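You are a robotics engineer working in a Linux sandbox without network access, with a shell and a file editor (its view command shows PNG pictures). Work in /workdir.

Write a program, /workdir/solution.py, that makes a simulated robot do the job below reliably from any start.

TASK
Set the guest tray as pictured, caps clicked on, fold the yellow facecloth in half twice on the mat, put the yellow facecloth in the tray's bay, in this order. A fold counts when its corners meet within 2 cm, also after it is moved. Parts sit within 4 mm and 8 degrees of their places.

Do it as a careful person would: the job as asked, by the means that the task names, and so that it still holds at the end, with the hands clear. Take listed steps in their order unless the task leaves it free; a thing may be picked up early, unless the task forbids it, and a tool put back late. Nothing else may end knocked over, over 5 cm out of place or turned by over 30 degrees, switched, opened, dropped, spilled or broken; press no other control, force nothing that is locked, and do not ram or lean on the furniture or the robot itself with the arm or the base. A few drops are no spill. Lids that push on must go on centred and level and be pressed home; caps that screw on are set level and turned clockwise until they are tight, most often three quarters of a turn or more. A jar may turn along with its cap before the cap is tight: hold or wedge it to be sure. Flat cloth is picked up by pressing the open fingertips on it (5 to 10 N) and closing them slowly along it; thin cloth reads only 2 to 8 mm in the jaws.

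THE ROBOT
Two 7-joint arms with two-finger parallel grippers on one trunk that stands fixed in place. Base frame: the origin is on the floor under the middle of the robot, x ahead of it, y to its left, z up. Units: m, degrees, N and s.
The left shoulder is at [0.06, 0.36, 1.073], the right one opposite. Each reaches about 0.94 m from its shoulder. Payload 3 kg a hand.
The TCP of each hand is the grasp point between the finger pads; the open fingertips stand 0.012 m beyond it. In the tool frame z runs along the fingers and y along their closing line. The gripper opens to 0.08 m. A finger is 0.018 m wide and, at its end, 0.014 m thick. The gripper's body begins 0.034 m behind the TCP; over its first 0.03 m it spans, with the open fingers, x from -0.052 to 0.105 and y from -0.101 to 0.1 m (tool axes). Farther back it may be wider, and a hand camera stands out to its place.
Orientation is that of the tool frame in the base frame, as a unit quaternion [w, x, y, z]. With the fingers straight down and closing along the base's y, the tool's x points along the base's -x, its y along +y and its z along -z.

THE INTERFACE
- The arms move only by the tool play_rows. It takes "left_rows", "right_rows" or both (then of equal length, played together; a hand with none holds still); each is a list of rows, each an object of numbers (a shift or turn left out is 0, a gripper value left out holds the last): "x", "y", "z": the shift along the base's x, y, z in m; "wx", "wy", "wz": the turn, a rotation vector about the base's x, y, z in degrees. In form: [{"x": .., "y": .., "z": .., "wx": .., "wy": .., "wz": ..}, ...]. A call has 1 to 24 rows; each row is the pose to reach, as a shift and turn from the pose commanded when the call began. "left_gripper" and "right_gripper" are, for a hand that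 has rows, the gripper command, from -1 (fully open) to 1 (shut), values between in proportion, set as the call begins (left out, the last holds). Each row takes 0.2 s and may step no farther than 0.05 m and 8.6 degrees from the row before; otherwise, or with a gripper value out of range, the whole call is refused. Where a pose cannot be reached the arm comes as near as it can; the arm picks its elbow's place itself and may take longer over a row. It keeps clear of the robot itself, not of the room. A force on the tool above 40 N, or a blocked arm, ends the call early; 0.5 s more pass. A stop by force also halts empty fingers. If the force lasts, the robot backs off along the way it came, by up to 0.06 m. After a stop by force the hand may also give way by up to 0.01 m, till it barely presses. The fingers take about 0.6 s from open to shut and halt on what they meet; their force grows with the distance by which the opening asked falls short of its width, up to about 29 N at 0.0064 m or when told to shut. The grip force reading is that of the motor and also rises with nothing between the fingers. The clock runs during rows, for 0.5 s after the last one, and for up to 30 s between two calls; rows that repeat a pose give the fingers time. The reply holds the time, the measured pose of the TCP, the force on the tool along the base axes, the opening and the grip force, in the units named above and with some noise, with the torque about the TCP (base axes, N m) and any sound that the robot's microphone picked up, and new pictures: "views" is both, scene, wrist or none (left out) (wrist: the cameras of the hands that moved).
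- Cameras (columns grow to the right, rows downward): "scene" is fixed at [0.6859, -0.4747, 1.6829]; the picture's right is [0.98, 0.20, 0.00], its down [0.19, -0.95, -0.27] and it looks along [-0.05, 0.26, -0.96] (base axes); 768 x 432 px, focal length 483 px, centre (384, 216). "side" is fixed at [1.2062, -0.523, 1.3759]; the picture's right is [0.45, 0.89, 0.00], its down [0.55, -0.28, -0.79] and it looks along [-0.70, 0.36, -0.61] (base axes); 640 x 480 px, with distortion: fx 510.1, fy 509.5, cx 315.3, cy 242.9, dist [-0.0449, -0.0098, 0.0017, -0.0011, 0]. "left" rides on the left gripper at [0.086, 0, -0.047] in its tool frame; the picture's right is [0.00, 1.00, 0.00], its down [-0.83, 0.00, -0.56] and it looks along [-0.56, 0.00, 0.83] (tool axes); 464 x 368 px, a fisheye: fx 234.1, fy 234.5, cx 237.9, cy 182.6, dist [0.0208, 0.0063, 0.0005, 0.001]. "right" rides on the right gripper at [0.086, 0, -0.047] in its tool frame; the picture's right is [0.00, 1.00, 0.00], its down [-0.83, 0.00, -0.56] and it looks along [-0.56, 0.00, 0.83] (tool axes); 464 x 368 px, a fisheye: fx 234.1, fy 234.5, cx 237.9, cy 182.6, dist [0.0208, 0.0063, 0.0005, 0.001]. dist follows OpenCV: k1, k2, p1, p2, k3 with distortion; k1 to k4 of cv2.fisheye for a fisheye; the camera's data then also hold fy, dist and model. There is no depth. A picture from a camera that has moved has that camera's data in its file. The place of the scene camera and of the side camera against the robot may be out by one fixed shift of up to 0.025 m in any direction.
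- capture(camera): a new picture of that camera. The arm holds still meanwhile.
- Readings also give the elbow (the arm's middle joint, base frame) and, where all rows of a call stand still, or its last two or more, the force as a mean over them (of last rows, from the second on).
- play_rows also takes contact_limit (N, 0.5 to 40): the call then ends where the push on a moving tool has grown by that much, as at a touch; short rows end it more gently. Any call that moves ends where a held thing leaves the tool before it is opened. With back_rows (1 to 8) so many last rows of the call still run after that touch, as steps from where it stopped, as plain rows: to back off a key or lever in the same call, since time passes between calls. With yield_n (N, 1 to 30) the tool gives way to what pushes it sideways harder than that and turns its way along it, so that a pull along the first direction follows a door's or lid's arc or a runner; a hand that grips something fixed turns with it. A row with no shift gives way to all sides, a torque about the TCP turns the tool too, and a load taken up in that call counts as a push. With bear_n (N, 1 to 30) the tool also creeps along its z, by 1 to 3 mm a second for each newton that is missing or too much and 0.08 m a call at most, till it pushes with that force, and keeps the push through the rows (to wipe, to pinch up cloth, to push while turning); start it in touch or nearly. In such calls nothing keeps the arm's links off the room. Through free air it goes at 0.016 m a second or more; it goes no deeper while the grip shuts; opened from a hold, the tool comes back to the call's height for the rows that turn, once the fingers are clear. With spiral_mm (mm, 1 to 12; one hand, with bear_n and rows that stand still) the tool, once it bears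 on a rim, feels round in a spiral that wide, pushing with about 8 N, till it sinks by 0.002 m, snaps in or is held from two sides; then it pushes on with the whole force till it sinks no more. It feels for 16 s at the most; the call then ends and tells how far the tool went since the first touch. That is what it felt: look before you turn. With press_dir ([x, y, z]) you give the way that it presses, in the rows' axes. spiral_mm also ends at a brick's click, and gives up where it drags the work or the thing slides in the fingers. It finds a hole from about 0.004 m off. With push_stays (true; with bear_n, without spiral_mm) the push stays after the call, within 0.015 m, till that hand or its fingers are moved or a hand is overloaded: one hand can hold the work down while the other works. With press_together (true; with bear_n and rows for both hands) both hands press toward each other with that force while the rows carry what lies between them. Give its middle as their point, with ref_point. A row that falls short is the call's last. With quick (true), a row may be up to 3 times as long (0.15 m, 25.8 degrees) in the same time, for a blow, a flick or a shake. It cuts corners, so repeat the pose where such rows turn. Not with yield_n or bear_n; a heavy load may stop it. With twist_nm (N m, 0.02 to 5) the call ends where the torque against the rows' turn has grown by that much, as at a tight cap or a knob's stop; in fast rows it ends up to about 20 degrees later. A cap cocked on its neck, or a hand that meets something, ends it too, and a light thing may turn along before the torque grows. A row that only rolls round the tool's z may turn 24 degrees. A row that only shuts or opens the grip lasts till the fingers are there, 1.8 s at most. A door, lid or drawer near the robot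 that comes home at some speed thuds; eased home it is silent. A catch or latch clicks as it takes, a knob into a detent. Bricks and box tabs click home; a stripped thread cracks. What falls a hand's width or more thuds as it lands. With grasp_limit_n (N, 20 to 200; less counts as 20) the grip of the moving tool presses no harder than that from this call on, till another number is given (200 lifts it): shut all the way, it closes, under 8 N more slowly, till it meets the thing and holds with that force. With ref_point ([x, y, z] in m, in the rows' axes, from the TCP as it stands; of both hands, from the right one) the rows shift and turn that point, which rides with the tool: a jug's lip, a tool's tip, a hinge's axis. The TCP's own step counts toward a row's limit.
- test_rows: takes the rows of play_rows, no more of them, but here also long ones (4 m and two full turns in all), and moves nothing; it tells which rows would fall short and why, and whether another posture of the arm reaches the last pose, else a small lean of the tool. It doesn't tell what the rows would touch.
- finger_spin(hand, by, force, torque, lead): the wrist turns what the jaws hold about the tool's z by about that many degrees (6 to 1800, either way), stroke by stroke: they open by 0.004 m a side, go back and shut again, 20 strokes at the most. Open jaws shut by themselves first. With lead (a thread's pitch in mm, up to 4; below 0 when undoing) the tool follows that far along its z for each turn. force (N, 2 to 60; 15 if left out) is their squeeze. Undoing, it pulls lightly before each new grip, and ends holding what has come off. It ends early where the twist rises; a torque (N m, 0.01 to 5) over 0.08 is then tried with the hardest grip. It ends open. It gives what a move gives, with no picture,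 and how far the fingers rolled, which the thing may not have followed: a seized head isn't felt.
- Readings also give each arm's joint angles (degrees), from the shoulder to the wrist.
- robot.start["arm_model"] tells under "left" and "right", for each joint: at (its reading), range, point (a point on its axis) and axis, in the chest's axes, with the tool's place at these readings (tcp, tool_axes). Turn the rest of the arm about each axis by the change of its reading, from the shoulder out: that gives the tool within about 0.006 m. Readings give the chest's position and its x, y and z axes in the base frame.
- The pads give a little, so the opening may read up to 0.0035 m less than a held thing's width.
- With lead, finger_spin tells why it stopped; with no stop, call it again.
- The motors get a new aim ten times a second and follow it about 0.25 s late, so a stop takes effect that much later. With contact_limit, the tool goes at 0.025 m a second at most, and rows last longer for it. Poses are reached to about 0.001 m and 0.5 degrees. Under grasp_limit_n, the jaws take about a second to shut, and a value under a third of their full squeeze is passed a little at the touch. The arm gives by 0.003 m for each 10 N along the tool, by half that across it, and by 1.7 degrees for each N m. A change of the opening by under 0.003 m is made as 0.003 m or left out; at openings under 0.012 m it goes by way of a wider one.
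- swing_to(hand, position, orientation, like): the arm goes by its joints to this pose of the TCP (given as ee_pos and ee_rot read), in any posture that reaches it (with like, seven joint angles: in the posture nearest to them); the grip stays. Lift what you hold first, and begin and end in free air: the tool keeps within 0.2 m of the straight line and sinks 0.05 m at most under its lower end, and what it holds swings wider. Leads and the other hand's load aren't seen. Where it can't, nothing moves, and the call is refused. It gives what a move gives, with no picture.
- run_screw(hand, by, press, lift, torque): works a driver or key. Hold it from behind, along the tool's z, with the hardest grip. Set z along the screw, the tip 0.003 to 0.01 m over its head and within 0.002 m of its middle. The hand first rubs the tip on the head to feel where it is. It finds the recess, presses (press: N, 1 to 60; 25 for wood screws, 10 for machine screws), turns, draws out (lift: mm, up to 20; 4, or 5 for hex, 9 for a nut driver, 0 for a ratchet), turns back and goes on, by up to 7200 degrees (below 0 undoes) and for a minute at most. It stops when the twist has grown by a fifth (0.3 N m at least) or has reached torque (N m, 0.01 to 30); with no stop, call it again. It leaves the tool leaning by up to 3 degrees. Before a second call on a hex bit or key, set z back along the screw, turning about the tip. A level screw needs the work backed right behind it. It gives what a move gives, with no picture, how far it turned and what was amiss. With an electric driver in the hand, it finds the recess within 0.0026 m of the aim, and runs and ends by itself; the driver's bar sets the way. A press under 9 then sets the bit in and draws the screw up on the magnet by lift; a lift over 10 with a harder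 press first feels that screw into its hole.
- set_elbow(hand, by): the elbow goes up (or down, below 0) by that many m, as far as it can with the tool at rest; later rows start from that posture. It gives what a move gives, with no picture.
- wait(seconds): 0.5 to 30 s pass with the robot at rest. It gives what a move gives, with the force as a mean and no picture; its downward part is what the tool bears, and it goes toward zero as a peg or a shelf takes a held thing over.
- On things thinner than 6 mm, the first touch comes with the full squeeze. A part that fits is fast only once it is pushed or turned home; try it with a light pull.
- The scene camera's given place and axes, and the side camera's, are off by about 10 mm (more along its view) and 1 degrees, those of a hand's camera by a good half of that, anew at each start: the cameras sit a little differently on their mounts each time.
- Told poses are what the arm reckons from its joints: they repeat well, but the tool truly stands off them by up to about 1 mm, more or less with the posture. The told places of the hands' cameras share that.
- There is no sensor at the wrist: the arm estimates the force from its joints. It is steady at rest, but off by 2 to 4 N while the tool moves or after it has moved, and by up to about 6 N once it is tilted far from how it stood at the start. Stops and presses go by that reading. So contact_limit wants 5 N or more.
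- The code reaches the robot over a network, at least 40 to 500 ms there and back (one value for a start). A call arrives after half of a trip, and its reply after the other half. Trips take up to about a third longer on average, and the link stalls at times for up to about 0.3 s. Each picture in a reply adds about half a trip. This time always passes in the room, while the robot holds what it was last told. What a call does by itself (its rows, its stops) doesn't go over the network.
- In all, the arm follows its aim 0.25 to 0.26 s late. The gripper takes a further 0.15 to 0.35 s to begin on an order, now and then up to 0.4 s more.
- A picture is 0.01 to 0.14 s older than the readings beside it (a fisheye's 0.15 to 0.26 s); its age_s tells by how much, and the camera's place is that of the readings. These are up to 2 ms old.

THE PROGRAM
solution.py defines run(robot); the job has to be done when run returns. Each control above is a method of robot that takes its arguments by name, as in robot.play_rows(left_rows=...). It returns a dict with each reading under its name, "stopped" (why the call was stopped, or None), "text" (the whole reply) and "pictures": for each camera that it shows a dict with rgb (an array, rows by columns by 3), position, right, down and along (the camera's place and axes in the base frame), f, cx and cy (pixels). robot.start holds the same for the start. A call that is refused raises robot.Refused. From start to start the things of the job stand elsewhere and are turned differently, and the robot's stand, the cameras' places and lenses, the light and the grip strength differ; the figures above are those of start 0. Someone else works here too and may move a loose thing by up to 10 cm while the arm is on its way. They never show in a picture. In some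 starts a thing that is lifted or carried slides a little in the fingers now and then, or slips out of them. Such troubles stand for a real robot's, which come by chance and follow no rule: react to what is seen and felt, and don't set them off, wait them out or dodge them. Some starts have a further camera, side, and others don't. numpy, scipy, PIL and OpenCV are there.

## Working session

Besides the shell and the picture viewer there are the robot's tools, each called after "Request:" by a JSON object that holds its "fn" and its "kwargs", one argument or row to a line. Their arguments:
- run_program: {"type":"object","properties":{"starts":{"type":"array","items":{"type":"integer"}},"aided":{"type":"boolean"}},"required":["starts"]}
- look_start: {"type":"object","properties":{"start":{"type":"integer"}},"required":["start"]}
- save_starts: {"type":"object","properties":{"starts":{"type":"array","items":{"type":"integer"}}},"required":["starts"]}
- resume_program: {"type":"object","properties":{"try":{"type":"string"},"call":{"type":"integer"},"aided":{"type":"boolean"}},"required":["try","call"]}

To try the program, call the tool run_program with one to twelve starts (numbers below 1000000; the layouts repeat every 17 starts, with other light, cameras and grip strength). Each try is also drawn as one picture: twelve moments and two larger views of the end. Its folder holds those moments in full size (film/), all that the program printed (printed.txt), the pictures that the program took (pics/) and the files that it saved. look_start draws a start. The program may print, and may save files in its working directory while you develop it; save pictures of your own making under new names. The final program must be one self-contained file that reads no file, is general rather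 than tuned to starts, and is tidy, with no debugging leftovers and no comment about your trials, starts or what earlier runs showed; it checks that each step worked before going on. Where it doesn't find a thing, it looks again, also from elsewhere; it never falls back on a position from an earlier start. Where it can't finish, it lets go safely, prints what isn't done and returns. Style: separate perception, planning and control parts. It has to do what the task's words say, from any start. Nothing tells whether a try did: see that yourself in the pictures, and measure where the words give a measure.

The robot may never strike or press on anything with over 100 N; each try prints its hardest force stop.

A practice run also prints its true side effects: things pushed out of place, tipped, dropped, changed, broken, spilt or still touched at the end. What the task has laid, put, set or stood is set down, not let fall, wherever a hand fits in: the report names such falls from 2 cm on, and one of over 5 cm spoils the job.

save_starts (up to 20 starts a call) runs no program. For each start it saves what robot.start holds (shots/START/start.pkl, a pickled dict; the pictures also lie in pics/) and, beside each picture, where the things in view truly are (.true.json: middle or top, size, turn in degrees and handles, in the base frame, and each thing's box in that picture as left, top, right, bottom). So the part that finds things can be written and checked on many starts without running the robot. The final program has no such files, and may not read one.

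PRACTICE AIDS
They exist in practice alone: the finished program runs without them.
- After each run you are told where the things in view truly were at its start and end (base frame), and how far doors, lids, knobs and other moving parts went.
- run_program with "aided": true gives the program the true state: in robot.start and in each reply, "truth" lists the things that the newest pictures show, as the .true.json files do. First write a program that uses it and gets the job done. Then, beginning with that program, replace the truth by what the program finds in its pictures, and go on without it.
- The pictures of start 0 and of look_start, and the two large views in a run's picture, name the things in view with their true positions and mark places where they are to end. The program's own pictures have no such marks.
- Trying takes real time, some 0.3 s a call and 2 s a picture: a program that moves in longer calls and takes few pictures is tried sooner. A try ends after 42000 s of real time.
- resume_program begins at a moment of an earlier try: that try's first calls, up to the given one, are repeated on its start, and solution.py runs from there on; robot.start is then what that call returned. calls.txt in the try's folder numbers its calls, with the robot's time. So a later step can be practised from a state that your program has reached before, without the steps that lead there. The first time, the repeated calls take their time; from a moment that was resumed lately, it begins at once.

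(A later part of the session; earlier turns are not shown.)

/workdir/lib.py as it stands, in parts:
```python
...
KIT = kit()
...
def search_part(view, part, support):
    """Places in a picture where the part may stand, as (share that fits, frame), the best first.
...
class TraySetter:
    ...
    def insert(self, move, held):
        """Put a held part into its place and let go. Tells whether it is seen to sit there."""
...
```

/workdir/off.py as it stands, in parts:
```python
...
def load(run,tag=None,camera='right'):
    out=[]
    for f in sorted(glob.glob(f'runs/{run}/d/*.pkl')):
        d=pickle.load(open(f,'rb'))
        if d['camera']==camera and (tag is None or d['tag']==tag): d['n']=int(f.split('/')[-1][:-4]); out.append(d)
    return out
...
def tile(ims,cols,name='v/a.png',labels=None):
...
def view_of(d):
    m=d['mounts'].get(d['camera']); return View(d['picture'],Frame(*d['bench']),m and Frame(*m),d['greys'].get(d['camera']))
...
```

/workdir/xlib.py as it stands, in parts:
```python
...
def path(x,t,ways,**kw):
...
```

```bash
cd /workdir && sed -n '/move orange bottle/,/move teal cap/p' runs/013_start10/log.txt | grep -v "  miss" | cut -c1-190; echo; sed -n '/move orange bottle/,/move pink cap/p' runs/013_start5/log.txt | grep -E "^>|bear" | cut -c1-150; sed -n '/move orange cap/,+22p' runs/013_start6/log.txt | grep -v "  miss"| cut -c1-170;  sed -n '/move soap dish True/,/move soap rest True/p' runs/013_start9/log.txt | grep -E "^>|bear" | cut -c1-250
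```

```text
> move orange bottle True [ 0.     0.     0.055 90.     0.     0.   ] 0.0520 [0.1606 0.1262]
 #93 n=15 t=196.0 {'right_gripper': -0.3} r [0.5217, -0.3116, 0.8754] F[-0.3, -0.9, -0.7] w51.8 g0  
 #94 capture right move orange bottle
> CHECK seen orange bottle err mm [-0.1  0.7 -0. ] yaw -1.8 tilt est 0.0 true 0
 #95 n=5 t=200.7 {'contact_limit': 10} r [0.5228, -0.3114, 0.7952] F[-1.0, 0.5, -0.7] w51.8 g0  
 #96 n=5 t=202.8 {'right_gripper': 1.0} r [0.5228, -0.3116, 0.7953] F[-1.1, 0.5, -0.9] w29.4 g42  
 #97 n=1 t=203.8  r [0.5228, -0.3116, 0.7953] F[-1.1, 0.4, -0.8] w29.4 g42  
 #98 n=2 t=205.7  r [0.5228, -0.3115, 0.8074] F[-1.2, -0.1, -0.3] w28.1 g42  
 #99 n=15 t=209.5  r [0.6647, -0.1511, 0.846] F[-0.1, 0.6, -1.2] w28.1 g42  
 #100 capture right move orange bottle
> tray seen True
> CHECK tray  err mm [-1.  -0.8 -0.6] yaw -0.1 tilt est 0.6 true None
> CHECK held orange bottle err mm [ 0.6  0.4 11.7] yaw -11.3 tilt est 0.5 true 1
> CHECK refit 0.11 [ 1.9 -0.3 -4.1] orange bottle err mm [-0.4  0.7  7.5] yaw -11.3 tilt est 2.5 true 1
 #101 n=2 t=211.0  r [0.6646, -0.1516, 0.8276] F[2.1, -0.7, 1.0] w28.1 g42  
 #102 n=2 t=212.6 {'contact_limit': 7} r [0.6654, -0.1512, 0.8163] F[1.3, -0.9, 0.0] w28.1 g42 STOP stopped in row 2 (right hand): the force on the tool changed by as much as was asked; the 
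> gap 0.0130
 #103 n=3 t=229.9 {'bear_n': 9, 'spiral_mm': 5} r [0.6636, -0.1607, 0.8167] F[6.9, 5.1, 5.2] w28.4 g41  the right tool went since the first touch: [-0.0017, -0.0093, 0.0004]
> gap after spiral 0.0134
 #104 n=3 t=231.3  r [0.6601, -0.1545, 0.8414] F[-0.1, 0.6, -0.6] w28.1 g42  
 #105 capture right gap after spiral 0.0134
> tray seen False
> CHECK tray  err mm [-1.  -0.8 -0.6] yaw -0.1 tilt est 0.6 true None
> CHECK held orange bottle err mm [ 0.3  0.8 12.1] yaw -11.4 tilt est 1.5 true 1
> CHECK refit 0.19 [ 0.2 -0.5 -1.7] orange bottle err mm [ 0.3  0.9 10.4] yaw -11.4 tilt est 1.1 true 1
 #106 n=2 t=232.8  r [0.6635, -0.1531, 0.8363] F[-6.9, -5.3, 19.0] w28.4 g42  
 #107 n=2 t=234.2 {'contact_limit': 7} r [0.6637, -0.1529, 0.8363] F[-0.1, -0.7, 0.6] w28.4 g41 STOP stopped in row 1 (right hand): the force on the tool changed by as much as was asked; the
> gap 0.0330
 #108 n=3 t=251.3 {'bear_n': 9, 'spiral_mm': 5} r [0.6586, -0.1562, 0.8367] F[3.5, -1.8, 7.8] w28.4 g42  the right tool went since the first touch: [-0.0049, -0.0028, 0.0003]
> gap after spiral 0.0334
 #109 n=2 t=252.4  r [0.6607, -0.1508, 0.8415] F[-0.5, 0.2, -1.0] w28.4 g42  
 #110 capture right gap after spiral 0.0334
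> tray seen False
> CHECK tray  err mm [-1.  -0.8 -0.6] yaw -0.1 tilt est 0.6 true None
> CHECK held orange bottle err mm [-0.5  1.2 12.2] yaw -12.0 tilt est 1.0 true 2
> CHECK refit 0.13 [ 0.2 -0.4 -2.4] orange bottle err mm [-2.   1.3  9.7] yaw -12.0 tilt est 1.8 true 2
 #111 n=2 t=253.9  r [0.6646, -0.1518, 0.8361] F[-6.9, -3.1, 18.7] w28.4 g42  
 #112 n=2 t=255.1 {'contact_limit': 7} r [0.6653, -0.1515, 0.8361] F[-2.2, -0.4, 3.6] w28.4 g41 STOP stopped in row 1 (right hand): the force on the tool changed by as much as was asked; the
> gap 0.0328
 #113 n=3 t=272.0 {'bear_n': 9, 'spiral_mm': 5} r [0.6609, -0.1474, 0.8376] F[-3.4, -4.6, 9.5] w28.4 g41  the right tool went since the first touch: [-0.0043, 0.0041, 0.0013]
> gap after spiral 0.0343
 #114 n=2 t=273.2  r [0.6629, -0.1495, 0.8419] F[0.3, -0.3, -1.5] w28.4 g42  
 #115 n=5 t=275.2 {'right_gripper': 0.075} r [0.6629, -0.1495, 0.8422] F[0.3, -0.4, -0.9] w37.3 g0  
 #116 n=5 t=276.9  r [0.6631, -0.1495, 0.9225] F[0.4, 0.2, -0.7] w37.3 g0  
 #117 capture right gap after spiral 0.0343
> see_placed orange bottle 0.1944 [0.0003 0.001 ] 0.0000
> placed orange bottle False
> CHECK placed orange bottle err mm [ 2.4 52.5 17. ] yaw -52.1 tilt est 0.6 true 114
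> move teal cap True [ 0.      0.      0.0165 90.      0.      0.    ] 0.0460 [0.0385 0.1253]

> move orange bottle True [ 0.     0.     0.055 45.     0.     0.   ] 0.0520 [0.1611 0.128 ]
> CHECK seen orange bottle err mm [-1.5 -2.  -0. ] yaw 73.0 tilt est 0.0 true 0
> tray seen False
> CHECK tray  err mm [ 4.7  5.1 -0.6] yaw 1.6 tilt est 0.6 true None
> CHECK held orange bottle err mm [-1.9  0.1  0.9] yaw 72.9 tilt est 0.7 true 0
> CHECK refit 0.48 [ 1.2  1.  -4.2] orange bottle err mm [ 2.6  0.7 -3.5] yaw 72.8 tilt est 5.1 true 0
> gap 0.0210
 #110 n=3 t=282.5 {'bear_n': 9, 'spiral_mm': 5} r [0.5737, -0.0338, 0.8237] F[-2.2, -5.9, 10.2] w29.8 g39  the right tool went since the first touch: 
> gap after spiral 0.0211
> tray seen False
> CHECK tray  err mm [ 4.7  5.1 -0.6] yaw 0.6 tilt est 0.6 true None
> CHECK held orange bottle err mm [-2.3  0.2 -0.2] yaw 74.7 tilt est 0.5 true 1
> CHECK refit 0.45 [ 2.1  1.4 -2.6] orange bottle err mm [ 1.2  0.7 -2.9] yaw 74.7 tilt est 2.1 true 1
> gap 0.0211
 #115 n=3 t=304.4 {'bear_n': 9, 'spiral_mm': 5} r [0.5752, -0.029, 0.8232] F[-3.8, -1.5, 6.3] w29.7 g39  the right tool went since the first touch: [-
> gap after spiral 0.0206
> tray seen False
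> CHECK tray  err mm [ 4.7  4.1 -0.6] yaw 0.6 tilt est 0.6 true None
> CHECK held orange bottle err mm [-0.8 -1.   0.1] yaw 75.5 tilt est 0.3 true 0
> CHECK refit 0.44 [ 0.4  1.5 -3.3] orange bottle err mm [ 3.4  0.3 -3.3] yaw 75.5 tilt est 4.5 true 0
> gap 0.0206
 #120 n=3 t=326.4 {'bear_n': 9, 'spiral_mm': 5} r [0.571, -0.0398, 0.8231] F[-0.2, -6.1, 12.4] w29.5 g39  the right tool went since the first touch: [
> gap after spiral 0.0205
> see_placed orange bottle 0.0000 [0. 0.] -0.0000
> placed orange bottle False
> CHECK placed orange bottle err mm [ 8.7 48.4 19. ] yaw 60.6 tilt est 0.6 true 107
> move teal cap True [ 0.      0.      0.0165 45.      0.      0.    ] 0.0460 [0.0394 0.1277]
> CHECK seen teal cap err mm [-0.3 -1.   0.5] yaw -49.0 tilt est 0.0 true 0
> tray seen False
> CHECK tray  err mm [ 4.7  4.1 -0.6] yaw 0.6 tilt est 0.6 true None
> see_placed teal bottle 0.5192 [-0.0052 -0.0068] -0.0000
> base seen False
> CHECK base teal bottle err mm [ 4.3  5.1 -0.7] yaw -38.4 tilt est 0.6 true 0
> CHECK held teal cap err mm [ 0.2 -1.2 -0.5] yaw -49.3 tilt est 0.7 true 1
> CHECK refit 0.78 [ 0.2  1.5 -1.6] teal cap err mm [ 0.8  0.5 -2.1] yaw -49.4 tilt est 3.3 true 1
> gap 0.0122
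 #135 n=3 t=370.1 {'bear_n': 9, 'spiral_mm': 5} r [0.4593, -0.0322, 0.8461] F[0.6, -0.2, 8.3] w23.1 g39  the right tool went since the first touch: [0
> gap after spiral 0.0123
> tray seen False
> CHECK tray  err mm [ 4.7  4.1 -0.6] yaw 0.6 tilt est 0.6 true None
> see_placed teal bottle 0.4259 [-0.005  -0.0069] -0.0000
> base seen False
> CHECK base teal bottle err mm [ 4.3  5.1 -0.7] yaw -46.4 tilt est 0.6 true 0
> CHECK held teal cap err mm [ 0.1 -0.7  0.2] yaw -49.3 tilt est 0.8 true 5
> CHECK refit 0.75 [ 0.   1.3 -2. ] teal cap err mm [ 0.6  1.3 -1.9] yaw -49.5 tilt est 6.5 true 5
> gap 0.0120
 #140 n=3 t=392.2 {'bear_n': 9, 'spiral_mm': 5} r [0.459, -0.0314, 0.8461] F[-0.6, -0.6, 6.8] w23.1 g39  the right tool went since the first touch: [0
> gap after spiral 0.0123
> tray seen False
> CHECK tray  err mm [ 4.7  4.1 -0.6] yaw 0.6 tilt est 0.6 true None
> see_placed teal bottle 0.4528 [-0.0046 -0.0068] -0.0000
> base seen False
> CHECK base teal bottle err mm [ 3.3  5.1 -0.7] yaw -53.4 tilt est 0.6 true 0
> CHECK held teal cap err mm [-0.1 -0.9 -0.3] yaw -49.4 tilt est 0.8 true 5
> CHECK refit 0.74 [ 0.2  1.1 -2.1] teal cap err mm [ 0.7  0.9 -2.5] yaw -49.6 tilt est 7.0 true 5
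> gap 0.0120
 #145 n=3 t=414.3 {'bear_n': 9, 'spiral_mm': 5} r [0.4592, -0.0317, 0.8459] F[-0.5, -1.7, 9.0] w23.1 g39  the right tool went since the first touch: [
> gap after spiral 0.0121
> see_placed teal cap 0.1333 [0.0008 0.0015] -0.0000
> placed teal cap False
> CHECK placed teal cap err mm [-23.7 -52.9  77.8] yaw 66.5 tilt est 0.6 true 180
> move pink cap True [ 0.      0.      0.0165 45.      0.      0.    ] 0.0460 [0.0771 0.1208]
> move orange cap True [ 0.      0.      0.0165 90.      0.      0.    ] 0.0460 [0.1572 0.1274]
 #165 n=12 t=332.4 {'right_gripper': -0.15} r [0.6723, -0.4132, 0.836] F[0.1, -0.8, 0.2] w45.9 g0  
 #166 capture right move orange cap
 #167 n=15 t=336.4 {'right_gripper': -1.0} r [0.4457, -0.2114, 0.923] F[0.1, 0.0, -0.8] w79.9 g0  
 #168 capture right move orange cap
 #169 n=5 t=338.1 {'right_gripper': -1.0} r [0.5259, -0.2966, 0.9226] F[-0.6, -0.7, 0.9] w79.9 g0  
 #170 capture right move orange cap
 #171 n=6 t=340.0 {'right_gripper': -1.0} r [0.5973, -0.3964, 0.923] F[-0.5, -0.8, 0.6] w79.9 g0  
 #172 capture right move orange cap
 #173 n=7 t=342.2 {'right_gripper': -1.0} r [0.6747, -0.5064, 0.9226] F[0.8, 0.4, 0.4] w79.9 g0  
 #174 capture right move orange cap
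> move orange cap True [ 0.      0.      0.0165 90.      0.      0.    ] 0.0460 [0.1587 0.1283]
 #175 n=12 t=347.4 {'right_gripper': -0.15} r [0.6729, -0.4504, 0.9226] F[-0.5, -0.3, 0.7] w45.9 g0  
 #176 n=12 t=350.4 {'right_gripper': -0.15} r [0.6718, -0.4121, 0.8363] F[-0.8, -0.4, 0.6] w45.9 g0  
 #177 capture right move orange cap
 #178 n=15 t=354.5 {'right_gripper': -1.0} r [0.4451, -0.2111, 0.9228] F[0.2, 0.2, 0.6] w79.9 g0  
 #179 capture right move orange cap
 #180 n=5 t=356.2 {'right_gripper': -1.0} r [0.5259, -0.2967, 0.9227] F[-0.8, -0.2, 0.2] w79.9 g0  
 #181 capture right move orange cap
 #182 n=6 t=358.3 {'right_gripper': -1.0} r [0.5978, -0.3966, 0.9228] F[0.2, -0.1, 1.6] w79.9 g0  
 #183 capture right move orange cap
 #184 n=7 t=360.6 {'right_gripper': -1.0} r [0.6746, -0.5054, 0.9227] F[0.3, 0.0, -0.1] w79.9 g0  
 #185 capture right move orange cap
> move orange cap True [ 0.      0.      0.0165 90.      0.      0.    ] 0.0460 [0.1586 0.1287]
 #186 n=12 t=365.7 {'right_gripper': -0.15} r [0.6736, -0.4505, 0.9225] F[0.0, -1.1, 0.6] w45.9 g0  
 #187 n=12 t=368.7 {'right_gripper': -0.15} r [0.6716, -0.4136, 0.8362] F[1.2, -2.6, 1.1] w45.9 g0  
 #188 capture right move orange cap
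 #189 n=15 t=372.8 {'right_gripper': -1.0} r [0.4453, -0.2106, 0.9231] F[1.0, -0.1, 0.2] w79.9 g0  
 #190 capture right move orange cap
 #191 n=5 t=374.5 {'right_gripper': -1.0} r [0.5262, -0.2963, 0.9227] F[-0.6, -0.8, 0.6] w79.9 g0  
 #192 capture right move orange cap
 #193 n=6 t=376.4 {'right_gripper': -1.0} r [0.5971, -0.396, 0.9225] F[-0.4, -1.0, 1.2] w79.9 g0  
 #194 capture right move orange cap
 #195 n=7 t=378.7 {'right_gripper': -1.0} r [0.6752, -0.506, 0.923] F[-0.4, 1.5, 0.3] w79.9 g0  
 #196 capture right move orange cap
> move orange cap True [ 0.      0.      0.0165 90.      0.      0.    ] 0.0460 [0.1579 0.1282]
 #197 n=12 t=383.8 {'right_gripper': -0.15} r [0.6732, -0.4504, 0.9229] F[0.9, -1.6, 1.7] w45.9 g0  
 #198 n=12 t=386.8 {'right_gripper': -0.15} r [0.6718, -0.4133, 0.8357] F[0.6, -0.2, -0.4] w45.9 g0  
 #199 capture right move orange cap
 #200 n=15 t=390.8 {'right_gripper': -1.0} r [0.4452, -0.2114, 0.9227] F[-0.2, -1.4, 1.6] w79.9 g0  
 #201 capture right move orange cap
 #202 n=5 t=392.5 {'right_gripper': -1.0} r [0.5264, -0.2969, 0.9228] F[0.4, 0.5, 1.5] w79.9 g0  
 #203 capture right move orange cap
 #204 n=6 t=394.4 {'right_gripper': -1.0} r [0.5973, -0.3962, 0.9225] F[0.0, 0.1, 1.9] w79.9 g0  
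 #205 capture right move orange cap
 #206 n=7 t=396.7 {'right_gripper': -1.0} r [0.6754, -0.5063, 0.9225] F[0.0, 1.0, 1.3] w79.9 g0  
 #207 capture right move orange cap
> move orange cap True [ 0.      0.      0.0165 90.      0.      0.    ] 0.0460 [0.1586 0.1285]
 #210 capture right move orange cap
 #211 n=15 t=408.9 {'right_gripper': -1.0} r [0.4454, -0.2109, 0.9229] F[0.6, -0.3, 0.3] w79.9 g0  
 #212 capture right move orange cap
 #213 n=5 t=410.7 {'right_gripper': -1.0} r [0.526, -0.297, 0.9228] F[-0.6, 0.8, -0.4] w79.9 g0  
 #214 capture right move orange cap
 #215 n=6 t=412.6 {'right_gripper': -1.0} r [0.5973, -0.3963, 0.9224] F[-0.5, 0.4, 0.9] w79.9 g0  
 #216 capture right move orange cap
 #217 n=7 t=414.9 {'right_gripper': -1.0} r [0.6753, -0.5059, 0.9228] F[0.3, 0.6, 1.7] w79.9 g0  
 #218 capture right move orange cap
> move orange cap True [ 0.      0.      0.0165 90.      0.      0.    ] 0.0460 [0.1589 0.1284]
 #219 n=12 t=420.1 {'right_gripper': -0.15} r [0.6735, -0.4504, 0.9224] F[1.6, -0.6, 0.4] w45.9 g0  
 #220 n=12 t=423.1 {'right_gripper': -0.15} r [0.6726, -0.4126, 0.8367] F[0.2, -0.4, 0.7] w45.9 g0  
 #221 capture right move orange cap
 #222 n=15 t=427.2 {'right_gripper': -1.0} r [0.4458, -0.2107, 0.9229] F[-0.1, -1.9, 1.6] w79.9 g0  
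 #223 capture right move orange cap
 #224 n=5 t=428.9 {'right_gripper': -1.0} r [0.5258, -0.2966, 0.9225] F[0.8, 0.3, 1.0] w79.9 g0  
 #225 capture right move orange cap
 #226 n=6 t=431.0 {'right_gripper': -1.0} r [0.5977, -0.3962, 0.9221] F[0.3, 0.5, 0.6] w79.9 g0  
 #227 capture right move orange cap
 #228 n=7 t=433.3 {'right_gripper': -1.0} r [0.6754, -0.5059, 0.9228] F[-0.2, 1.4, 1.2] w79.9 g0  
 #229 capture right move orange cap
> move orange cap True [ 0.      0.      0.0165 90.      0.      0.    ] 0.0460 [0.1582 0.1294]
 #230 n=12 t=438.6 {'right_gripper': -0.15} r [0.6734, -0.4505, 0.9227] F[0.3, -1.1, 0.3] w45.9 g0  
 #231 n=12 t=441.6 {'right_gripper': -0.15} r [0.6729, -0.4129, 0.8363] F[-0.5, -0.7, 2.0] w45.9 g0  
 #232 capture right move orange cap
 #233 n=15 t=445.6 {'right_gripper': -1.0} r [0.4457, -0.2106, 0.9224] F[0.4, 0.1, 0.3] w79.9 g0  
 #234 capture right move orange cap
 #235 n=5 t=447.4 {'right_gripper': -1.0} r [0.5261, -0.2971, 0.923] F[1.4, -0.6, 2.5] w79.9 g0  
 #236 capture right move orange cap
 #237 n=6 t=449.3 {'right_gripper': -1.0} r [0.598, -0.3958, 0.9227] F[0.5, -0.1, 1.6] w79.9 g0  
 #238 capture right move orange cap
 #239 n=7 t=451.5 {'right_gripper': -1.0} r [0.6743, -0.5062, 0.9227] F[1.3, 2.3, 1.5] w79.9 g0  
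 #240 capture right move orange cap
> move orange cap True [ 0.      0.      0.0165 90.      0.      0.    ] 0.0460 [0.1586 0.1289]
 #241 n=12 t=456.7 {'right_gripper': -0.15} r [0.6728, -0.4503, 0.9219] F[0.2, -1.9, 1.1] w45.9 g0  
 #242 n=12 t=459.7 {'right_gripper': -0.15} r [0.6718, -0.4131, 0.8359] F[-0.5, 0.5, 0.3] w45.9 g0  
 #243 capture right move orange cap
 #244 n=15 t=463.8 {'right_gripper': -1.0} r [0.4458, -0.2109, 0.923] F[1.0, -0.4, 1.3] w79.9 g0  
 #245 capture right move orange cap
 #246 n=5 t=465.8 {'right_gripper': -1.0} r [0.5265, -0.2964, 0.9226] F[1.0, 0.0, -0.4] w79.9 g0  
 #247 capture right move orange cap
 #248 n=6 t=467.7 {'right_gripper': -1.0} r [0.598, -0.3963, 0.9226] F[0.3, 1.4, 0.9] w79.9 g0  
 #249 capture right move orange cap
 #250 n=7 t=470.0 {'right_gripper': -1.0} r [0.675, -0.5059, 0.9226] F[0.5, 0.3, 0.9] w79.9 g0  
 #251 capture right move orange cap
> move orange cap True [ 0.      0.      0.0165 90.      0.      0.    ] 0.0460 [0.1585 0.1292]
 #252 n=12 t=475.2 {'right_gripper': -0.15} r [0.6737, -0.4501, 0.9227] F[0.1, -1.8, 1.8] w45.9 g0  
 #253 n=12 t=478.3 {'right_gripper': -0.15} r [0.6728, -0.4133, 0.8364] F[0.3, -0.6, -0.3] w45.9 g0  
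 #254 capture right move orange cap
 #255 n=15 t=482.4 {'right_gripper': -1.0} r [0.4458, -0.2109, 0.9234] F[0.6, -0.8, 0.8] w79.9 g0  
 #256 capture right move orange cap
 #257 n=5 t=484.2 {'right_gripper': -1.0} r [0.5265, -0.296, 0.9234] F[0.9, -0.5, 0.5] w79.9 g0  
 #258 capture right move orange cap
 #259 n=6 t=486.2 {'right_gripper': -1.0} r [0.5978, -0.3957, 0.9225] F[0.5, 0.0, 1.6] w79.9 g0  
 #260 capture right move orange cap
 #261 n=7 t=488.3 {'right_gripper': -1.0} r [0.6752, -0.5065, 0.9225] F[1.4, 1.1, -0.6] w79.9 g0  
 #262 capture right move orange cap
> move orange cap True [ 0.      0.      0.0165 90.      0.      0.    ] 0.0460 [0.1588 0.1287]
 #263 n=12 t=493.5 {'right_gripper': -0.15} r [0.674, -0.4499, 0.9229] F[0.3, -1.3, -0.6] w45.9 g0  
 #264 n=12 t=496.5 {'right_gripper': -0.15} r [0.6728, -0.4124, 0.8364] F[1.0, -2.3, 0.8] w45.9 g0  
 #265 capture right move orange cap
 #266 n=15 t=500.4 {'right_gripper': -1.0} r [0.4458, -0.2108, 0.923] F[0.4, 0.0, 1.5] w79.9 g0  
 #267 capture right move orange cap
 #268 n=5 t=502.2 {'right_gripper': -1.0} r [0.5259, -0.296, 0.9226] F[0.0, 0.3, 0.9] w79.9 g0  
 #269 capture right move orange cap
 #270 n=6 t=504.1 {'right_gripper': -1.0} r [0.5982, -0.3955, 0.9233] F[2.1, 0.6, 1.5] w79.9 g0  
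 #271 capture right move orange cap
 #272 n=7 t=506.3 {'right_gripper': -1.0} r [0.6755, -0.5056, 0.9229] F[0.3, 0.5, 1.2] w79.9 g0  
 #273 capture right move orange cap
> move orange cap True [ 0.      0.      0.0165 90.      0.      0.    ] 0.0460 [0.1585 0.1286]
 #274 n=12 t=511.4 {'right_gripper': -0.15} r [0.6738, -0.4501, 0.9225] F[-0.4, -0.4, 0.2] w45.9 g0  
 #275 n=12 t=514.4 {'right_gripper': -0.15} r [0.6718, -0.4129, 0.8359] F[0.7, 0.2, 0.5] w45.9 g0  
 #276 capture right move orange cap
 #277 n=15 t=518.4 {'right_gripper': -1.0} r [0.4454, -0.2108, 0.9225] F[0.2, -0.3, 1.5] w79.9 g0  
 #278 capture right move orange cap
 #279 n=5 t=520.1 {'right_gripper': -1.0} r [0.5263, -0.2966, 0.9224] F[0.0, -0.9, 0.9] w79.9 g0  
 #280 capture right move orange cap
 #281 n=6 t=522.0 {'right_gripper': -1.0} r [0.5978, -0.3956, 0.9229] F[0.9, 0.1, -0.5] w79.9 g0  
 #282 capture right move orange cap
 #283 n=7 t=524.2 {'right_gripper': -1.0} r [0.6751, -0.5053, 0.9226] F[0.3, 0.7, 0.3] w79.9 g0  
 #284 capture right move orange cap
> move orange cap True [ 0.      0.      0.0165 90.      0.      0.    ] 0.0460 [0.159  0.1288]
 #285 n=12 t=529.4 {'right_gripper': -0.15} r [0.6739, -0.4494, 0.9225] F[0.8, -0.1, 0.2] w45.9 g0  
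 #286 n=12 t=532.4 {'right_gripper': -0.15} r [0.6724, -0.4125, 0.8361] F[0.0, -1.6, 1.9] w45.9 g0  
 #287 capture right move orange cap
TROUBLE the orange cap would not go into its place
 #288 n=13 t=536.0 {'right_gripper': -1.0} r [0.4953, -0.1112, 0.9265] F[-0.6, -2.3, -0.4] w79.9 g0  
 #289 capture right move orange cap
> tray error [-0.3411 -0.0027] -0.0785
 #290 n=12 t=539.1 {'right_gripper': 0.25} r [0.4043, 0.0389, 0.8027] F[0.2, -0.2, -0.4] w29.9 g0  
 #291 n=2 t=541.3 {'contact_limit': 10} r [0.4046, 0.0389, 0.7634] F[0.5, -1.9, 4.2] w29.9 g0  
 #292 n=5 t=543.3 {'right_gripper': 1.0} r [0.406, 0.0378, 0.7636] F[2.2, -5.1, 6.4] w4.0 g26  
 #293 n=1 t=544.1  r [0.406, 0.0378, 0.7636] F[3.4, -3.6, 2.3] w4.0 g26  
 #294 n=2 t=545.1  r [0.4044, 0.0384, 0.7771] F[1.9, -3.0, -4.6] w4.0 g26  
 #295 n=18 t=559.4 {'contact_limit': 20} r [0.6476, -0.1999, 0.775] F[-2.1, 2.1, -3.4] w4.0 g26  
> move soap dish True [ 0.      0.      0.0245 90.      0.      0.    ] 0.0800 [0.0622 0.033 ]
> CHECK seen soap dish err mm [-2.9  1.9  0.5] yaw -0.5 tilt est 0.0 true 0
> tray seen False
> CHECK tray  err mm [-3.9 -0.5 -0.6] yaw 0.2 tilt est 0.6 true None
> CHECK held soap dish err mm [-1.9  0.8  2.6] yaw 0.6 tilt est 0.7 true 1
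> CHECK refit 0.96 [-0.7  0.6 -2.6] soap dish err mm [-2.7  1.3  0. ] yaw 0.4 tilt est 0.6 true 1
> gap 0.0088
 #183 n=3 t=360.5 {'bear_n': 9, 'spiral_mm': 5} r [0.6003, -0.0776, 0.7767] F[-0.6, -1.0, 1.8] w69.0 g35 STOP stopped in row 3 (right hand): it sank and bears again, or is held from two sides; the commanded pose is now the measured one the right tool
> gap after spiral 0.0032
> tray seen False
> CHECK tray  err mm [-4.6  0.2 -0.6] yaw 0.2 tilt est 0.6 true None
> CHECK held soap dish err mm [-2.1  0.3  2.5] yaw -0.1 tilt est 0.5 true 1
> CHECK refit 0.97 [-1.   0.6 -2.2] soap dish err mm [-3.1  1.   0.3] yaw -0.1 tilt est 0.9 true 1
> gap 0.0086
 #188 n=3 t=369.3 {'bear_n': 9, 'spiral_mm': 5} r [0.6005, -0.0781, 0.7761] F[0.4, -2.5, 1.2] w69.0 g35 STOP stopped in row 3 (right hand): it sank and bears again, or is held from two sides; the commanded pose is now the measured one the right tool 
> gap after spiral 0.0026
> tray seen False
> CHECK tray  err mm [-4.6  0.2 -0.6] yaw 0.2 tilt est 0.6 true None
> CHECK held soap dish err mm [-1.6  0.9  1.6] yaw 0.0 tilt est 0.4 true 1
> CHECK refit 0.93 [-0.6  0.2 -2. ] soap dish err mm [-2.2  1.3 -0.4] yaw -0.1 tilt est 1.0 true 1
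> gap 0.0079
 #193 n=3 t=385.0 {'bear_n': 9, 'spiral_mm': 5} r [0.6033, -0.077, 0.7756] F[0.2, -1.5, 2.5] w69.0 g35 STOP stopped in row 3 (right hand): it sank and bears again, or is held from two sides; the commanded pose is now the measured one the right tool w
> gap after spiral 0.0021
> see_placed soap dish 0.5000 [-0.0023 -0.0018] -0.7654
> placed soap dish True
> CHECK placed soap dish err mm [-1.5  3.4 -6.4] yaw 0.3 tilt est 0.6 true 0
> move soap rest False [0.     0.     0.0155 0.     0.     0.    ] 0.0640 [ 0.48  -0.138]
> CHECK seen soap rest err mm [-2.1  2.4 -0. ] yaw 0.3 tilt est 0.0 true 0
> move soap rest False [0.     0.     0.0155 0.     0.     0.    ] 0.0640 [ 0.48  -0.138]
> CHECK seen soap rest err mm [-2.3  3.1 -0. ] yaw -0.3 tilt est 0.0 true 0
> move soap rest False [0.     0.     0.0155 0.     0.     0.    ] 0.0640 [ 0.48  -0.138]
> CHECK seen soap rest err mm [-1.5  3.1 -0. ] yaw -0.3 tilt est 0.0 true 0
> move soap rest False [0.     0.     0.0155 0.     0.     0.    ] 0.0640 [ 0.48  -0.138]
> CHECK seen soap rest err mm [-2.1  3.4 -0. ] yaw -0.3 tilt est 0.0 true 0
> move soap rest False [0.     0.     0.0155 0.     0.     0.    ] 0.0640 [ 0.48  -0.138]
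> CHECK seen soap rest err mm [-2.2  2.2 -0. ] yaw -0.3 tilt est 0.0 true 0
> move soap rest False [0.     0.     0.0155 0.     0.     0.    ] 0.0640 [ 0.48  -0.138]
> CHECK seen soap rest err mm [-2.3  3.  -0. ] yaw -0.3 tilt est 0.0 true 0
> move soap rest False [0.     0.     0.0155 0.     0.     0.    ] 0.0640 [ 0.48  -0.138]
> CHECK seen soap rest err mm [-1.8  2.4 -0. ] yaw -0.4 tilt est 0.0 true 0
> move soap rest False [0.     0.     0.0155 0.     0.     0.    ] 0.0640 [ 0.48  -0.138]
> CHECK seen soap rest err mm [-2.3  2.8 -0. ] yaw 0.1 tilt est 0.0 true 0
> move soap rest False [0.     0.     0.0155 0.     0.     0.    ] 0.0640 [ 0.48  -0.138]
> CHECK seen soap rest err mm [-2.3  2.2 -0. ] yaw -0.0 tilt est 0.0 true 0
> move soap rest False [0.     0.     0.0155 0.     0.     0.    ] 0.0640 [ 0.48  -0.138]
> CHECK seen soap rest err mm [-2.3  2.8 -0. ] yaw -0.1 tilt est 0.0 true 0
> move soap rest False [0.     0.     0.0155 0.     0.     0.    ] 0.0640 [ 0.48  -0.138]
> CHECK seen soap rest err mm [-2.5  2.8 -0. ] yaw -0.1 tilt est 0.0 true 0
> move soap rest False [0.     0.     0.0155 0.     0.     0.    ] 0.0640 [ 0.48  -0.138]
> CHECK seen soap rest err mm [-1.6  3.1 -0. ] yaw -0.1 tilt est 0.0 true 0
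> tray error [-0.3358 -0.0052] 0.1399
> tray error [-0.0009 -0.0015] -0.1294
```

```bash
cd /workdir && sed -n '/move soap rest False/,+14p' runs/013_start9/log.txt | grep -v "  miss"| head -12 | cut -c1-170; cat > /tmp/t24.py <<'E'
import sys; sys.path.insert(0,'/workdir')
from off import *
ims=[]
for run,n in (('013_start6',166),('013_start10',100),('013_start5',107),('013_start9',180)):
    d=min(load(run),key=lambda d:abs(d['n']-n)); v=view_of(d); ims.append(v.rgb)
    if run=='013_start6': print([(round(s,2),f.xy) for s,f in search_part(v,KIT[7],lambda xy:0)])
tile(ims,4)
E
python /tmp/t24.py; for r in runs/013*; do echo $r $(grep -c "^> gap after spiral" $r/log.txt) spirals, $(grep -c "tray seen False" $r/log.txt) trayFalse, $(grep -c "^> placed.*False" $r/log.txt) placedFalse; done; grep -h "CHECK held" runs/013*/log.txt | awk -F'[][]' '{split($2,a," "); if (a[3]>1.9||a[3]<-1.9) print}' | cut -c1-100
```

```text
> move soap rest False [0.     0.     0.0155 0.     0.     0.    ] 0.0640 [ 0.48  -0.138]
 #198 n=16 t=393.7 {'right_gripper': -0.6} r [0.7849, -0.5325, 0.8353] F[0.3, -2.3, 0.5] w63.9 g0  
 #199 capture right move soap rest
> CHECK seen soap rest err mm [-2.1  2.4 -0. ] yaw 0.3 tilt est 0.0 true 0
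 #200 n=4 t=397.7 {'contact_limit': 10} r [0.7855, -0.5325, 0.7558] F[0.6, -1.5, 2.3] w63.9 g0  
 #201 n=5 t=399.7 {'right_gripper': 1.0} r [0.7853, -0.5326, 0.7553] F[0.3, -2.2, 2.2] w41.1 g36  
 #202 n=1 t=400.4  r [0.7853, -0.5325, 0.7553] F[0.4, -2.3, 2.1] w41.1 g36  
 #203 n=2 t=401.4  r [0.7856, -0.5324, 0.7675] F[-0.9, -1.4, 0.1] w41.1 g36  
 #204 n=12 t=404.5  r [0.7726, -0.492, 0.7706] F[-0.4, -1.2, 1.5] w41.1 g36  
> move soap rest False [0.     0.     0.0155 0.     0.     0.    ] 0.0640 [ 0.48  -0.138]
 #208 n=3 t=411.2 {'right_gripper': -0.6} r [0.7731, -0.492, 0.8352] F[-0.2, -2.1, 0.9] w64.3 g0  
 #209 capture right move soap rest
[(0.59, array([ 0.35, -0.05])), (0.47, array([ 0.5 , -0.14])), (0.24, array([0.15, 0.14]))]
runs/013_start0 4 spirals, 0 trayFalse, 0 placedFalse
runs/013_start1 6 spirals, 1 trayFalse, 0 placedFalse
runs/013_start10 8 spirals, 4 trayFalse, 3 placedFalse
runs/013_start2 6 spirals, 1 trayFalse, 0 placedFalse
runs/013_start3 4 spirals, 1 trayFalse, 0 placedFalse
runs/013_start4 4 spirals, 0 trayFalse, 0 placedFalse
runs/013_start5 9 spirals, 8 trayFalse, 5 placedFalse
runs/013_start6 4 spirals, 0 trayFalse, 0 placedFalse
runs/013_start7 7 spirals, 0 trayFalse, 1 placedFalse
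runs/013_start9 6 spirals, 4 trayFalse, 0 placedFalse
> CHECK held orange bottle err mm [ 0.6  0.4 11.7] yaw -11.3 tilt est 0.5 true 1
> CHECK held orange bottle err mm [ 0.3  0.8 12.1] yaw -11.4 tilt est 1.5 true 1
> CHECK held orange bottle err mm [-0.5  1.2 12.2] yaw -12.0 tilt est 1.0 true 2
> CHECK held cream cap err mm [-0.5  1.3  2.3] yaw -30.4 tilt est 0.7 true 1
> CHECK held pink cap err mm [-0.9 -1.   2. ] yaw -31.2 tilt est 0.7 true 1
> CHECK held soap dish err mm [-1.9  0.8  2.6] yaw 0.6 tilt est 0.7 true 1
> CHECK held soap dish err mm [-2.1  0.3  2.5] yaw -0.1 tilt est 0.5 true 1
```

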